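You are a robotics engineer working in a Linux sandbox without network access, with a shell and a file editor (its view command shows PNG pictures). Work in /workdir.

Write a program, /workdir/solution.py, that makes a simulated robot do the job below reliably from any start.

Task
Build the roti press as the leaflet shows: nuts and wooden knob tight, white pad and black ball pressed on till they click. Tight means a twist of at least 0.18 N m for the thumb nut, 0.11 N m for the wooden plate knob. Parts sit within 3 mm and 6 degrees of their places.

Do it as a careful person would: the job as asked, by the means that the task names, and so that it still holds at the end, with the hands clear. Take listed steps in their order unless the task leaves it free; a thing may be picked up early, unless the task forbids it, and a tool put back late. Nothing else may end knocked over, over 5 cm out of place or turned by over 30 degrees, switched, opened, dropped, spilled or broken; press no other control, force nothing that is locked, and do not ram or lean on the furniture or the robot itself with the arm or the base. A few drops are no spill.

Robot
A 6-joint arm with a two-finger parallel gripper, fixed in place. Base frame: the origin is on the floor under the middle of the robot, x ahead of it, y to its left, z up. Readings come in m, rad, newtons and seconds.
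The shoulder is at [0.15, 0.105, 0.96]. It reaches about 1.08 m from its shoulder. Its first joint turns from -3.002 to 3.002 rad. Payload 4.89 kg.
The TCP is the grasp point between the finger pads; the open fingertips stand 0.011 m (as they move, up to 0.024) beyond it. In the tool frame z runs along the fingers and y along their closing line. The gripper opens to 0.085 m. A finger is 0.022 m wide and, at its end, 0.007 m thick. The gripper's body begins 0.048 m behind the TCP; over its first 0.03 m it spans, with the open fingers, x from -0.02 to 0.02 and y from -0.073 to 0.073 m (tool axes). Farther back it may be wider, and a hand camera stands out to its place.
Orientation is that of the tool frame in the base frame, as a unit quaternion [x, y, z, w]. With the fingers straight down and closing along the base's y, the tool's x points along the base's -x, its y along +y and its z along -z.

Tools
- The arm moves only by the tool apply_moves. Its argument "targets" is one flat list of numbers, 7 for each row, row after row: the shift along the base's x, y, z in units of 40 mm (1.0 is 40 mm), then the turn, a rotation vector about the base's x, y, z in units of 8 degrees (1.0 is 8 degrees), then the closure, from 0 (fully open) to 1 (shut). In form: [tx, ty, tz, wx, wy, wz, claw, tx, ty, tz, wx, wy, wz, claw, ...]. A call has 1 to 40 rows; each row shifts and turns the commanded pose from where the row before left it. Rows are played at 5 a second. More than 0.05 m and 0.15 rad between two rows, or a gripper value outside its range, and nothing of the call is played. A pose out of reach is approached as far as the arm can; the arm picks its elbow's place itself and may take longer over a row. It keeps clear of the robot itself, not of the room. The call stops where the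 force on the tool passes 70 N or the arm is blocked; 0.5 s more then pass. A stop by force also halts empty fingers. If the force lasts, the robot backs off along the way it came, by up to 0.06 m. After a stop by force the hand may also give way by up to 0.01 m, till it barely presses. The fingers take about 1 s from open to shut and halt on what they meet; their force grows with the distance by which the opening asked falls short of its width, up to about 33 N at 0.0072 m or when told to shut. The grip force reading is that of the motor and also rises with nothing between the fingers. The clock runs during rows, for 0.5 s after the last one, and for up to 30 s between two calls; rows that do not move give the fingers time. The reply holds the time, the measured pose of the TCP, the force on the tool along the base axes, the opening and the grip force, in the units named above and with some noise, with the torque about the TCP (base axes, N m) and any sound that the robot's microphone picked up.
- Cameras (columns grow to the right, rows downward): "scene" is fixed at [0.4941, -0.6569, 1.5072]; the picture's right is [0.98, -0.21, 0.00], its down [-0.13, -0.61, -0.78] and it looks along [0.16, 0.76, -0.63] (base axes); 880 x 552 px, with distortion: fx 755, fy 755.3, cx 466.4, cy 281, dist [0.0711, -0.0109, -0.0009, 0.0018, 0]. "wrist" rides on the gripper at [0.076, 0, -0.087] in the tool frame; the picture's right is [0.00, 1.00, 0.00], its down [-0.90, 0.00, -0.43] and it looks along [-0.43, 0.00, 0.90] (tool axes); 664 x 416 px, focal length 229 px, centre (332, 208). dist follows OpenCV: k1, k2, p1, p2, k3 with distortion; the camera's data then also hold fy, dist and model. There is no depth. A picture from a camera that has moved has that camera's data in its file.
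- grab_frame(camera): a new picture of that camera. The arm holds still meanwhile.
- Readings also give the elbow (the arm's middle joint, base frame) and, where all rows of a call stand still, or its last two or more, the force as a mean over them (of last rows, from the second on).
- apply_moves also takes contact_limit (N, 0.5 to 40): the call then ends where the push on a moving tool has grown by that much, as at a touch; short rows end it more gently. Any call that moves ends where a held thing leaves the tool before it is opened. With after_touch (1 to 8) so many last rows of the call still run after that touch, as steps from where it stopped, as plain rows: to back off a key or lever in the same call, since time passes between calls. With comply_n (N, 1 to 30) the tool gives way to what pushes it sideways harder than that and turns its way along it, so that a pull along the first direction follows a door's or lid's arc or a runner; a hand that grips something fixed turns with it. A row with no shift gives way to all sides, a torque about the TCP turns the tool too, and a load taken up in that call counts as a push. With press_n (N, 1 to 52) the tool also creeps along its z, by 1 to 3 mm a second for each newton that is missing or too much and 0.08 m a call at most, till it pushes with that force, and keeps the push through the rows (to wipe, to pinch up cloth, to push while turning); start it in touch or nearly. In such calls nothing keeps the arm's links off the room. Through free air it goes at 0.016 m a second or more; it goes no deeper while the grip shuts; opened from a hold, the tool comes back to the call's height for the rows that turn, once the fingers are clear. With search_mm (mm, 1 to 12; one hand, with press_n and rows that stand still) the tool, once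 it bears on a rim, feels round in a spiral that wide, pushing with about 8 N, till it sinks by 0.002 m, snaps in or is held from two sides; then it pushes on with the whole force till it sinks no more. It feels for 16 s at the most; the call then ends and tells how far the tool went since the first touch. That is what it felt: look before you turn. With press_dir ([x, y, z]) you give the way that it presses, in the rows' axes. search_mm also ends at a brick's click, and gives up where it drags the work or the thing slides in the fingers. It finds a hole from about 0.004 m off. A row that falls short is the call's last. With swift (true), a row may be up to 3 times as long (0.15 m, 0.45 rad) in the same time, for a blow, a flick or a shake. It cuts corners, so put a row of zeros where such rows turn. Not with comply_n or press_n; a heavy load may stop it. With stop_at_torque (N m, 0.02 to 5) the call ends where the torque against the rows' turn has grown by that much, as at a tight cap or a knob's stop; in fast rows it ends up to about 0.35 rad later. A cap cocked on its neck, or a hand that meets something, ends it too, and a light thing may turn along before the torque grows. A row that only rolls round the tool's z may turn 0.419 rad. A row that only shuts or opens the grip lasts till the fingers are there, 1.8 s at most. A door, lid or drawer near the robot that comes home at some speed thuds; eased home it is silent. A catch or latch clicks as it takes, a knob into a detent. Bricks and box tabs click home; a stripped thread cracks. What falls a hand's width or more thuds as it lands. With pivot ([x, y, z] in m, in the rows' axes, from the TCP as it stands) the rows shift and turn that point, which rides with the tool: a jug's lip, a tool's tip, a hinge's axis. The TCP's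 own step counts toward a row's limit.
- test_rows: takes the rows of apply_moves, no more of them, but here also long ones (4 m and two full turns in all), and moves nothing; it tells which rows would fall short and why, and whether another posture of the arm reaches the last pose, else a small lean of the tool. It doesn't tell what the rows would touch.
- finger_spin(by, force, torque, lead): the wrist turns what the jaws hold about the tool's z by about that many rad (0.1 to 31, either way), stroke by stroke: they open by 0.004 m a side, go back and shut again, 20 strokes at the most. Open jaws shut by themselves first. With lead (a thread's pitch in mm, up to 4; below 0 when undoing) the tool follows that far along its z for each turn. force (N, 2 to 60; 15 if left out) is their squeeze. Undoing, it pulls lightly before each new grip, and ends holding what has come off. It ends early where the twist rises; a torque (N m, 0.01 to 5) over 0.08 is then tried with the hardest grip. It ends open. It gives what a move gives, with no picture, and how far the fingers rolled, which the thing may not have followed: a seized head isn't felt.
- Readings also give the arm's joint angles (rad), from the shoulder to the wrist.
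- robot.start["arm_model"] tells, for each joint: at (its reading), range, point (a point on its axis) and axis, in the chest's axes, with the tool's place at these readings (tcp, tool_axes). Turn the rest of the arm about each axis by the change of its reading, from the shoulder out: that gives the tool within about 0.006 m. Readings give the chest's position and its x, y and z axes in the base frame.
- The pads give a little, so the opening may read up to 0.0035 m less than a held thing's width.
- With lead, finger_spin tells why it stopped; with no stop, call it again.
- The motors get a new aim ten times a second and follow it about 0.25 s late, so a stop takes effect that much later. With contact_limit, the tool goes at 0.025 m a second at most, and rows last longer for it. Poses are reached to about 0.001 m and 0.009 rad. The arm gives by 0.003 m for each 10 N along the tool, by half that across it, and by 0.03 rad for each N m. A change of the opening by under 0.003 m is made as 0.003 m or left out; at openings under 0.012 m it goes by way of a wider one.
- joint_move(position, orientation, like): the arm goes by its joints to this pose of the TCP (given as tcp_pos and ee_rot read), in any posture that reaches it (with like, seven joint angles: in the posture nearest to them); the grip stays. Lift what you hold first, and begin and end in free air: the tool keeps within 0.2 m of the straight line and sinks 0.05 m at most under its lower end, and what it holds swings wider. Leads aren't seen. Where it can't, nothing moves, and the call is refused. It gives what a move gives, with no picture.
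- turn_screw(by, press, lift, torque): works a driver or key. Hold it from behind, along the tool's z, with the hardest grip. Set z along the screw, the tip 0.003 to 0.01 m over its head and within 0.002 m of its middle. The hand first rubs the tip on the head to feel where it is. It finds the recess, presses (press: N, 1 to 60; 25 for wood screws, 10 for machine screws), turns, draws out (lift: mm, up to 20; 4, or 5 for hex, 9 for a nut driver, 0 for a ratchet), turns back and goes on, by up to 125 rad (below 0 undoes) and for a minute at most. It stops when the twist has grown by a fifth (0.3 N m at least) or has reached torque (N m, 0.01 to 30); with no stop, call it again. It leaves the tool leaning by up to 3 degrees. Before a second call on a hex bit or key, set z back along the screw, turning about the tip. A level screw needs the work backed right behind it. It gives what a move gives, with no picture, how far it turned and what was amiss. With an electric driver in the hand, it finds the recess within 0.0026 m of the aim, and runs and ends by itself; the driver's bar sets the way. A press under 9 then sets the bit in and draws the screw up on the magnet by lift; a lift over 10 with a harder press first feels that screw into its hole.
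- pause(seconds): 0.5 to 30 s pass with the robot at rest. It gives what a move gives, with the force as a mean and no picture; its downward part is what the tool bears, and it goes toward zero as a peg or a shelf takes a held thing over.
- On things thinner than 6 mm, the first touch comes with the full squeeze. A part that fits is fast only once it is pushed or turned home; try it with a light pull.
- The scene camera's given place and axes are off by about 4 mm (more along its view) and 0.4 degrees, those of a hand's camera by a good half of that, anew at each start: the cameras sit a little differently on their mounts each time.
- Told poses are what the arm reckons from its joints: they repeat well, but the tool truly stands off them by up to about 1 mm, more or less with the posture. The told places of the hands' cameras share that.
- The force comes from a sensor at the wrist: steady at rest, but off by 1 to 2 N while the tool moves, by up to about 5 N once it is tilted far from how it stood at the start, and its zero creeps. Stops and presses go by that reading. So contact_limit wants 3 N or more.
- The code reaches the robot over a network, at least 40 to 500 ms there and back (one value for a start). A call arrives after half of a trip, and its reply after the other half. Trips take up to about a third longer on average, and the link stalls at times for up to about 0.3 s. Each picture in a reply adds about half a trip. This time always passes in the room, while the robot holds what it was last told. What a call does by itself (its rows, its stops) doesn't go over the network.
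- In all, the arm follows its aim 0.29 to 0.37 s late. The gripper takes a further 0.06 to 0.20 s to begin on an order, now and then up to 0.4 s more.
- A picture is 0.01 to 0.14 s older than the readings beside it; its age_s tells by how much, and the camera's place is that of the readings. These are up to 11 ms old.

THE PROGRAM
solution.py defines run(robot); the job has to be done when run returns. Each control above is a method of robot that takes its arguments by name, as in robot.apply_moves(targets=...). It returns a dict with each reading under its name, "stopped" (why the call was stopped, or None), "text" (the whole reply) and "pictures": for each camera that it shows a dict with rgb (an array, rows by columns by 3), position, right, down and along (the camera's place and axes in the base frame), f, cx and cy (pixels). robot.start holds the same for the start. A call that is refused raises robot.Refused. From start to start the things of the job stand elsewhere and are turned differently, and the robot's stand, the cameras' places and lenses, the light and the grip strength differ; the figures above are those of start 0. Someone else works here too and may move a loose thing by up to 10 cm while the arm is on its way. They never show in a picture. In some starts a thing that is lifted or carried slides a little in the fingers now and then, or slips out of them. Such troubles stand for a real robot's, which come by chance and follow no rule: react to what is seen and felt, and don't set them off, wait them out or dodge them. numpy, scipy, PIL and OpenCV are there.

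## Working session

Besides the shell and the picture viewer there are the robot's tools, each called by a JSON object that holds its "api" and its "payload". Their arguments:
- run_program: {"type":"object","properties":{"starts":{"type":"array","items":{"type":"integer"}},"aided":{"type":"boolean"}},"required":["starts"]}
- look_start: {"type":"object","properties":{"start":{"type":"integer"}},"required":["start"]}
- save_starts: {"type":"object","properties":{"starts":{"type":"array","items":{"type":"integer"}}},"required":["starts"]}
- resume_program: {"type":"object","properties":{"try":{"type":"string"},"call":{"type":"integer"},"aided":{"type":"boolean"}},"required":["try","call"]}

Start 0 reads:
t: 0.0
tcp_pos: [0.4355, -0.1466, 1.0785]
ee_rot: [0.0, 1.0, 0.0, 0.0]
contact_force: [0.0, 0.0, 0.0]
wrist_torque: [0.0, 0.0, 0.0]
gripper_width: 0.0853
gripper_force: 0.1
joint angles: [-0.71, -0.258, 0.0, 1.958, 1.7, 1.571, -0.71]
elbow: [-0.0181, 0.076, 1.3708]
chest position: [-0.0002, 0.0, 0.96]
chest axes: [[1.0, 0.0, 0.0], [0.0, 1.0, 0.0], [0.0, 0.0, 1.0]]
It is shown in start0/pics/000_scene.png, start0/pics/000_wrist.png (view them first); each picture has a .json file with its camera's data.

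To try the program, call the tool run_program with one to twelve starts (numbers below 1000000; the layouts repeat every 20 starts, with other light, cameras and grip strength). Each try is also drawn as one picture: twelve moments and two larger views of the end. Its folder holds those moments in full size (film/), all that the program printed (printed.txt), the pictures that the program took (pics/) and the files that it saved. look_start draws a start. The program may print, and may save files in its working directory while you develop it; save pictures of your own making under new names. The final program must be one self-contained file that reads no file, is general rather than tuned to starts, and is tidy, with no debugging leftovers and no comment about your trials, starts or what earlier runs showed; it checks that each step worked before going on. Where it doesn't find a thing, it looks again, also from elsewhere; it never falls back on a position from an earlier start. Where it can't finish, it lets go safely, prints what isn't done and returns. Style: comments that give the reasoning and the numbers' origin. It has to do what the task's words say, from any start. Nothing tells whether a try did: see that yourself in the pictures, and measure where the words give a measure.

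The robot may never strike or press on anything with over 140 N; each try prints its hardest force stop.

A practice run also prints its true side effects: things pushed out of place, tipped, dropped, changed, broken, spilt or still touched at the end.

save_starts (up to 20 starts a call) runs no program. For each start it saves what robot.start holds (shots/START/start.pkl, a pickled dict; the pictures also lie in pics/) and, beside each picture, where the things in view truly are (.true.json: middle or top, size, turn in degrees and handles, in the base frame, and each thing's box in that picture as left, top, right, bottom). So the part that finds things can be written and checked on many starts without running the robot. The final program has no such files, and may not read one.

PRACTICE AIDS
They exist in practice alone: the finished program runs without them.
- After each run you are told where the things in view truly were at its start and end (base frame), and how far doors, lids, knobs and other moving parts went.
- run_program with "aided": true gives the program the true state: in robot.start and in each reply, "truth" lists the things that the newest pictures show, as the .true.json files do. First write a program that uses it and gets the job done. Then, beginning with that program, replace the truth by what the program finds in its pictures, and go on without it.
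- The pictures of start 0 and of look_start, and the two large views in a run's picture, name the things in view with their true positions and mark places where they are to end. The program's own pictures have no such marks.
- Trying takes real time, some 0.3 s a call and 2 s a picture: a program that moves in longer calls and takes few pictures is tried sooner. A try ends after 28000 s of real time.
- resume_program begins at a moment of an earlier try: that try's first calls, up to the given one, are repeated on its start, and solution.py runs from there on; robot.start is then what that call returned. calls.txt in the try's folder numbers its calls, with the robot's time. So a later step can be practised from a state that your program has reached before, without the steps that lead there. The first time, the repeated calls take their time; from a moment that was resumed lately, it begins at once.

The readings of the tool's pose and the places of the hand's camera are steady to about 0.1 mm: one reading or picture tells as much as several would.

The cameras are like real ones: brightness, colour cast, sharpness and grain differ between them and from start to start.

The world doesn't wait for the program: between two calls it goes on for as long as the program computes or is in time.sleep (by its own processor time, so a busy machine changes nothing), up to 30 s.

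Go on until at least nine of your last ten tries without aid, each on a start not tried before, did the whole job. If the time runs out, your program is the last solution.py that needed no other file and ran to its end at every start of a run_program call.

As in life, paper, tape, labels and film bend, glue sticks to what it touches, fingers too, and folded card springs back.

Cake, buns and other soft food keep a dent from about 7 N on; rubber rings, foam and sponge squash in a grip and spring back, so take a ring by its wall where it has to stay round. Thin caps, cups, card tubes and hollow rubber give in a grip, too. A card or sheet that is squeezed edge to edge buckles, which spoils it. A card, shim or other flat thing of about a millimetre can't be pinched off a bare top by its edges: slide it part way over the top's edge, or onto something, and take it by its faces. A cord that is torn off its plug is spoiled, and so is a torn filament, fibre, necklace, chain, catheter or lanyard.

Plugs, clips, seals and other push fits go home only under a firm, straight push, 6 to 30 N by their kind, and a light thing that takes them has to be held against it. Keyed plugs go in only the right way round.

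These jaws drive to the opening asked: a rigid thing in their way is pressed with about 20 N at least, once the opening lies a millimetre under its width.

```bash
cd /workdir; ls -laR . | head -50; cat start0/pics/*.json; nproc; free -g; python3 -c "import numpy, scipy, cv2, PIL; print(numpy.__version__, scipy.__version__, cv2.__version__, PIL.__version__)"; python3 --version
```

```text
.:
total 16
drwxr-xr-x  4 agent agent 4096 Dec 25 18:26 .
drwxr-xr-x 22 root  root  4096 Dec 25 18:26 ..
drwxr-xr-x  2 agent agent 4096 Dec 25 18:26 pics
drwxr-xr-x  3 agent agent 4096 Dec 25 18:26 start0

./pics:
total 8
drwxr-xr-x 2 agent agent 4096 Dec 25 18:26 .
drwxr-xr-x 4 agent agent 4096 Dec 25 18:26 ..

./start0:
total 12
drwxr-xr-x 3 agent agent 4096 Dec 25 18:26 .
drwxr-xr-x 4 agent agent 4096 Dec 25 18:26 ..
drwxr-xr-x 2 agent agent 4096 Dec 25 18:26 pics

./start0/pics:
total 1028
drwxr-xr-x 2 agent agent   4096 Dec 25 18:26 .
drwxr-xr-x 3 agent agent   4096 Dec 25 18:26 ..
-rw-r--r-- 1 agent agent    278 Jan  1  1970 000_scene.json
-rw-r--r-- 1 agent agent 625735 Jan  1  1970 000_scene.png
-rw-r--r-- 1 agent agent    196 Jan  1  1970 000_wrist.json
-rw-r--r-- 1 agent agent 405508 Jan  1  1970 000_wrist.png
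{"position": [0.4941, -0.6569, 1.5072], "right": [0.9776, -0.2103, 0.0], "down": [-0.1317, -0.6126, -0.7794], "along": [0.1639, 0.7619, -0.6266], "f": 755.0, "cx": 466.4, "cy": 281.0, "fy": 755.3, "dist": [0.0711, -0.0109, -0.0009, 0.0018, 0], "model": "radial", "age_s": 0.098}{"position": [0.3607, -0.1471, 1.1655], "right": [-0.0016, 1.0, -0.0011], "down": [0.9023, 0.0019, 0.431], "along": [0.431, -0.0004, -0.9023], "f": 229.4, "cx": 332.0, "cy": 208.0, "age_s": 0.025}2
               total        used        free      shared  buff/cache   available
Mem:               3           0           3           0           0           3
Swap:              0           0           0
2.3.5 1.16.1 4.12.0 12.3.0
Python 3.13.15
```

View /workdir/start0/pics/000_scene.png

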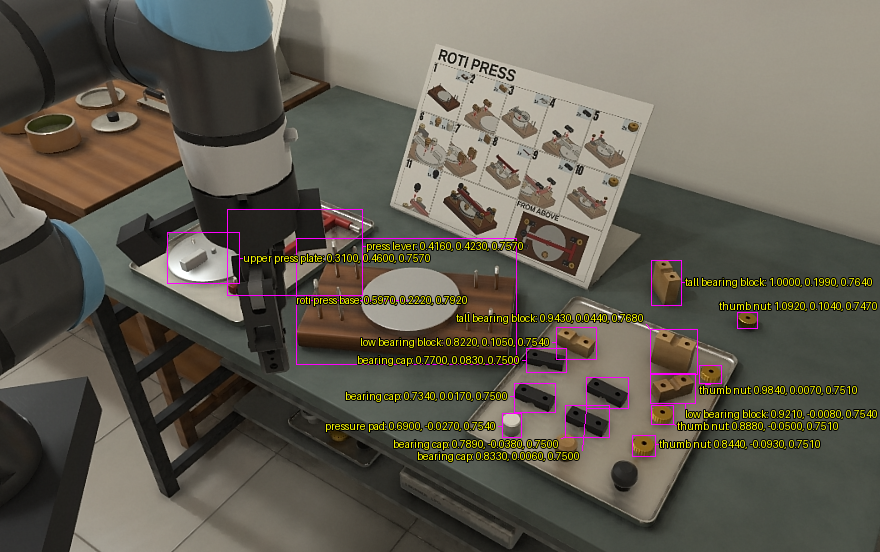

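View /workdir/start0/pics/000_wrist.png

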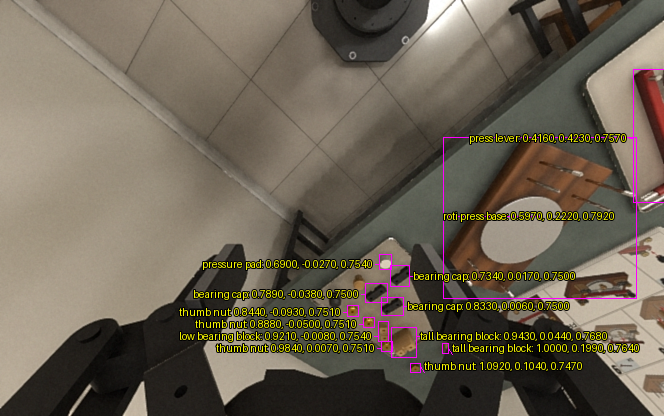

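{"api": "save_starts", "payload": {"starts": [0,1,2,3,4,5,6,7,8,9,10,11,12,13,14,15,16,17,18,19]}}

```text
shots/0: start.pkl, pics/000_scene.true.json, pics/000_wrist.true.json
shots/1: start.pkl, pics/000_scene.true.json, pics/000_wrist.true.json
shots/2: start.pkl, pics/000_scene.true.json, pics/000_wrist.true.json
shots/3: start.pkl, pics/000_scene.true.json, pics/000_wrist.true.json
shots/4: start.pkl, pics/000_scene.true.json, pics/000_wrist.true.json
shots/5: start.pkl, pics/000_scene.true.json, pics/000_wrist.true.json
shots/6: start.pkl, pics/000_scene.true.json, pics/000_wrist.true.json
shots/7: start.pkl, pics/000_scene.true.json, pics/000_wrist.true.json
shots/8: start.pkl, pics/000_scene.true.json, pics/000_wrist.true.json
shots/9: start.pkl, pics/000_scene.true.json, pics/000_wrist.true.json
shots/10: start.pkl, pics/000_scene.true.json, pics/000_wrist.true.json
shots/11: start.pkl, pics/000_scene.true.json, pics/000_wrist.true.json
shots/12: start.pkl, pics/000_scene.true.json, pics/000_wrist.true.json
shots/13: start.pkl, pics/000_scene.true.json, pics/000_wrist.true.json
shots/14: start.pkl, pics/000_scene.true.json, pics/000_wrist.true.json
shots/15: start.pkl, pics/000_scene.true.json, pics/000_wrist.true.json
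shots/16: start.pkl, pics/000_scene.true.json, pics/000_wrist.true.json
shots/17: start.pkl, pics/000_scene.true.json, pics/000_wrist.true.json
shots/18: start.pkl, pics/000_scene.true.json, pics/000_wrist.true.json
shots/19: start.pkl, pics/000_scene.true.json, pics/000_wrist.true.json
```

```bash
cd /workdir; ls -la shots/0 shots/0/pics; cat shots/0/pics/000_scene.true.json; echo; python3 -c "
import pickle
d=pickle.load(open('shots/0/start.pkl','rb'))
for k,v in d.items():
    if k=='pictures':
        for c,p in v.items():
            print(c,{a:(b if a!='rgb' else b.shape) for a,b in p.items()})
    else: print(k,':',v)
"
```

```text
shots/0:
total 2248
drwxr-xr-x  3 agent agent    4096 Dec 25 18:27 .
drwxr-xr-x 22 agent agent    4096 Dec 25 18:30 ..
drwxr-xr-x  2 agent agent    4096 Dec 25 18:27 pics
-rw-r--r--  1 agent agent 2288767 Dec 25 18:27 start.pkl

shots/0/pics:
total 1028
drwxr-xr-x 2 agent agent   4096 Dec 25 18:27 .
drwxr-xr-x 3 agent agent   4096 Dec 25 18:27 ..
-rw-r--r-- 1 agent agent    278 Jan  1  1970 000_scene.json
-rw-r--r-- 1 agent agent 620650 Jan  1  1970 000_scene.png
-rw-r--r-- 1 agent agent   2803 Jan  1  1970 000_scene.true.json
-rw-r--r-- 1 agent agent    196 Jan  1  1970 000_wrist.json
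-rw-r--r-- 1 agent agent 403149 Jan  1  1970 000_wrist.png
-rw-r--r-- 1 agent agent   2715 Jan  1  1970 000_wrist.true.json
{"time_s": 0.0, "things": [{"name": "roti press base", "centre": [0.597, 0.222, 0.792], "size": [0.31, 0.17, 0.104], "yaw": 161.0, "tilt": 0, "foot_top_z": [0.74, 0.844], "box": [296, 238, 516, 364]}, {"name": "upper press plate", "centre": [0.31, 0.46, 0.757], "size": [0.193, 0.15, 0.027], "yaw": -136.0, "tilt": 0, "foot_top_z": [0.744, 0.771], "box": [167, 232, 239, 283]}, {"name": "press lever", "centre": [0.416, 0.423, 0.757], "size": [0.253, 0.12, 0.026], "yaw": 44.0, "tilt": 0, "foot_top_z": [0.744, 0.77], "box": [227, 209, 362, 295]}, {"name": "low bearing block", "centre": [0.822, 0.105, 0.754], "size": [0.052, 0.02, 0.021], "yaw": -48.0, "tilt": 0, "foot_top_z": [0.744, 0.765], "box": [556, 327, 596, 359]}, {"name": "bearing cap", "centre": [0.734, 0.017, 0.75], "size": [0.052, 0.02, 0.013], "yaw": -42.0, "tilt": 0, "foot_top_z": [0.744, 0.757], "box": [514, 383, 555, 412]}, {"name": "low bearing block", "centre": [0.921, -0.008, 0.754], "size": [0.052, 0.02, 0.021], "yaw": -171.0, "tilt": 0, "foot_top_z": [0.744, 0.765], "box": [650, 373, 695, 403]}, {"name": "bearing cap", "centre": [0.789, -0.038, 0.75], "size": [0.052, 0.02, 0.013], "yaw": -44.0, "tilt": 0, "foot_top_z": [0.744, 0.757], "box": [565, 405, 609, 437]}, {"name": "tall bearing block", "centre": [1.0, 0.199, 0.764], "size": [0.052, 0.02, 0.049], "yaw": -90.0, "tilt": 0, "foot_top_z": [0.74, 0.789], "box": [651, 260, 681, 305]}, {"name": "bearing cap", "centre": [0.77, 0.083, 0.75], "size": [0.052, 0.02, 0.013], "yaw": -29.0, "tilt": 0, "foot_top_z": [0.744, 0.757], "box": [526, 348, 566, 372]}, {"name": "tall bearing block", "centre": [0.943, 0.044, 0.768], "size": [0.052, 0.02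, 0.049], "yaw": 136.0, "tilt": 0, "foot_top_z": [0.744, 0.793], "box": [650, 329, 697, 374]}, {"name": "bearing cap", "centre": [0.833, 0.006, 0.75], "size": [0.052, 0.02, 0.013], "yaw": -48.0, "tilt": 0, "foot_top_z": [0.744, 0.757], "box": [586, 377, 628, 408]}, {"name": "thumb nut", "centre": [0.844, -0.093, 0.751], "size": [0.026, 0.026, 0.015], "yaw": 135.0, "tilt": 0, "foot_top_z": [0.744, 0.759], "box": [632, 435, 655, 456]}, {"name": "thumb nut", "centre": [0.888, -0.05, 0.751], "size": [0.026, 0.026, 0.015], "yaw": 135.0, "tilt": 0, "foot_top_z": [0.744, 0.759], "box": [651, 405, 673, 424]}, {"name": "thumb nut", "centre": [1.092, 0.104, 0.747], "size": [0.026, 0.026, 0.015], "yaw": -165.0, "tilt": 0, "foot_top_z": [0.74, 0.755], "box": [737, 312, 757, 328]}, {"name": "thumb nut", "centre": [0.984, 0.007, 0.751], "size": [0.026, 0.026, 0.015], "yaw": 49.0, "tilt": 0, "foot_top_z": [0.744, 0.759], "box": [699, 365, 721, 383]}, {"name": "pressure pad", "centre": [0.69, -0.027, 0.754], "size": [0.024, 0.024, 0.021], "yaw": 135.0, "tilt": 0, "foot_top_z": [0.744, 0.765], "box": [502, 413, 521, 437]}]}
stopped : None
text : t: 0.0
tcp_pos: [0.4355, -0.1466, 1.0785]
ee_rot: [0.0, 1.0, 0.0, 0.0]
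contact_force: [0.0, 0.0, 0.0]
wrist_torque: [0.0, 0.0, 0.0]
gripper_width: 0.0853
gripper_force: 0.1
joint angles: [-0.71, -0.258, 0.0, 1.958, 1.7, 1.571, -0.71]
elbow: [-0.0181, 0.076, 1.3708]
chest position: [-0.0002, 0.0, 0.96]
chest axes: [[1.0, 0.0, 0.0], [0.0, 1.0, 0.0], [0.0, 0.0, 1.0]]
t : 0.0
tcp_pos : [0.4355, -0.1466, 1.0785]
ee_rot : [0.0, 1.0, 0.0, 0.0]
contact_force : [0.0, 0.0, 0.0]
wrist_torque : [0.0, 0.0, 0.0]
gripper_width : 0.0853
gripper_force : 0.1
joint angles : [-0.71, -0.258, 0.0, 1.958, 1.7, 1.571, -0.71]
elbow : [-0.0181, 0.076, 1.3708]
chest position : [-0.0002, 0.0, 0.96]
chest axes : [[1.0, 0.0, 0.0], [0.0, 1.0, 0.0], [0.0, 0.0, 1.0]]
scene {'position': array([ 0.4941, -0.6569,  1.5072]), 'right': array([ 0.9776, -0.2103,  0.    ]), 'down': array([-0.1317, -0.6126, -0.7794]), 'along': array([ 0.1639,  0.7619, -0.6266]), 'f': 755.0, 'cx': 466.4, 'cy': 281.0, 'fy': 755.3, 'dist': array([ 0.0711, -0.0109, -0.0009,  0.0018,  0.    ]), 'model': 'radial', 'age_s': 0.098, 'rgb': (552, 880, 3)}
wrist {'position': array([ 0.3607, -0.1471,  1.1655]), 'right': array([-0.0016,  1.    , -0.0011]), 'down': array([0.9023, 0.0019, 0.431 ]), 'along': array([ 4.310e-01, -4.000e-04, -9.023e-01]), 'f': 229.4, 'cx': 332.0, 'cy': 208.0, 'age_s': 0.025, 'rgb': (416, 664, 3)}
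arm_model : {'at': [-0.71087, -0.25883, 0.0, 1.95843, 1.69995, 1.57132, -0.7107], 'range': [[-2.96706, 2.96706], [-1.65806, 1.95477], [0.0, 0.0], [0.03491, 2.86234], [-1.15192, 4.76475], [-2.96706, 2.96706], [-3.05433, 3.05433]], 'point': [[0.06, 0.0, 0.0], [0.15, 0.1046, 0.0], [0.15, 0.1046, 0.0], [-0.0179, 0.0763, 0.4108], [0.2767, -0.1774, 0.3605], [0.3596, -0.0811, 0.3605], [0.4354, -0.1464, 0.2605]], 'axis': [[0.0, 0.0, 1.0], [0.6524, 0.7578, 0.0], [0.0, 0.0, 0.0], [0.6524, 0.7578, 0.0], [-0.6524, -0.7578, 0.0], [-0.7578, 0.6524, -0.0003], [-0.0001, -0.0007, -1.0]], 'slides': [False, False, False, False, False, False, False], 'tcp': [0.4354, -0.1465, 0.1185], 'tool_axes': [[-1.0, 0.0001, 0.0001], [0.0001, 1.0, -0.0007], [-0.0001, -0.0007, -1.0]]}
```

```bash
cd /workdir; mkdir -p v; python3 -c "
import pickle,cv2,numpy as np
ims=[]
for s in range(20):
    d=pickle.load(open(f'shots/{s}/start.pkl','rb'))
    im=d['pictures']['scene']['rgb'][:,:,::-1].copy()
    cv2.putText(im,str(s),(10,40),0,1.3,(0,255,255),2)
    ims.append(im)
for k in range(5):
    a=ims[4*k:4*k+4]
    cv2.imwrite(f'v/m{k}.png',np.vstack([np.hstack(a[:2]),np.hstack(a[2:])]))
d=pickle.load(open(f'shots/0/start.pkl','rb'))
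im=d['pictures']['scene']['rgb'][:,:,::-1]
cv2.imwrite('v/leaf0.png',cv2.resize(im[30:300,380:670],None,fx=4,fy=4,interpolation=cv2.INTER_CUBIC))
"
```

```text
(no output)
```

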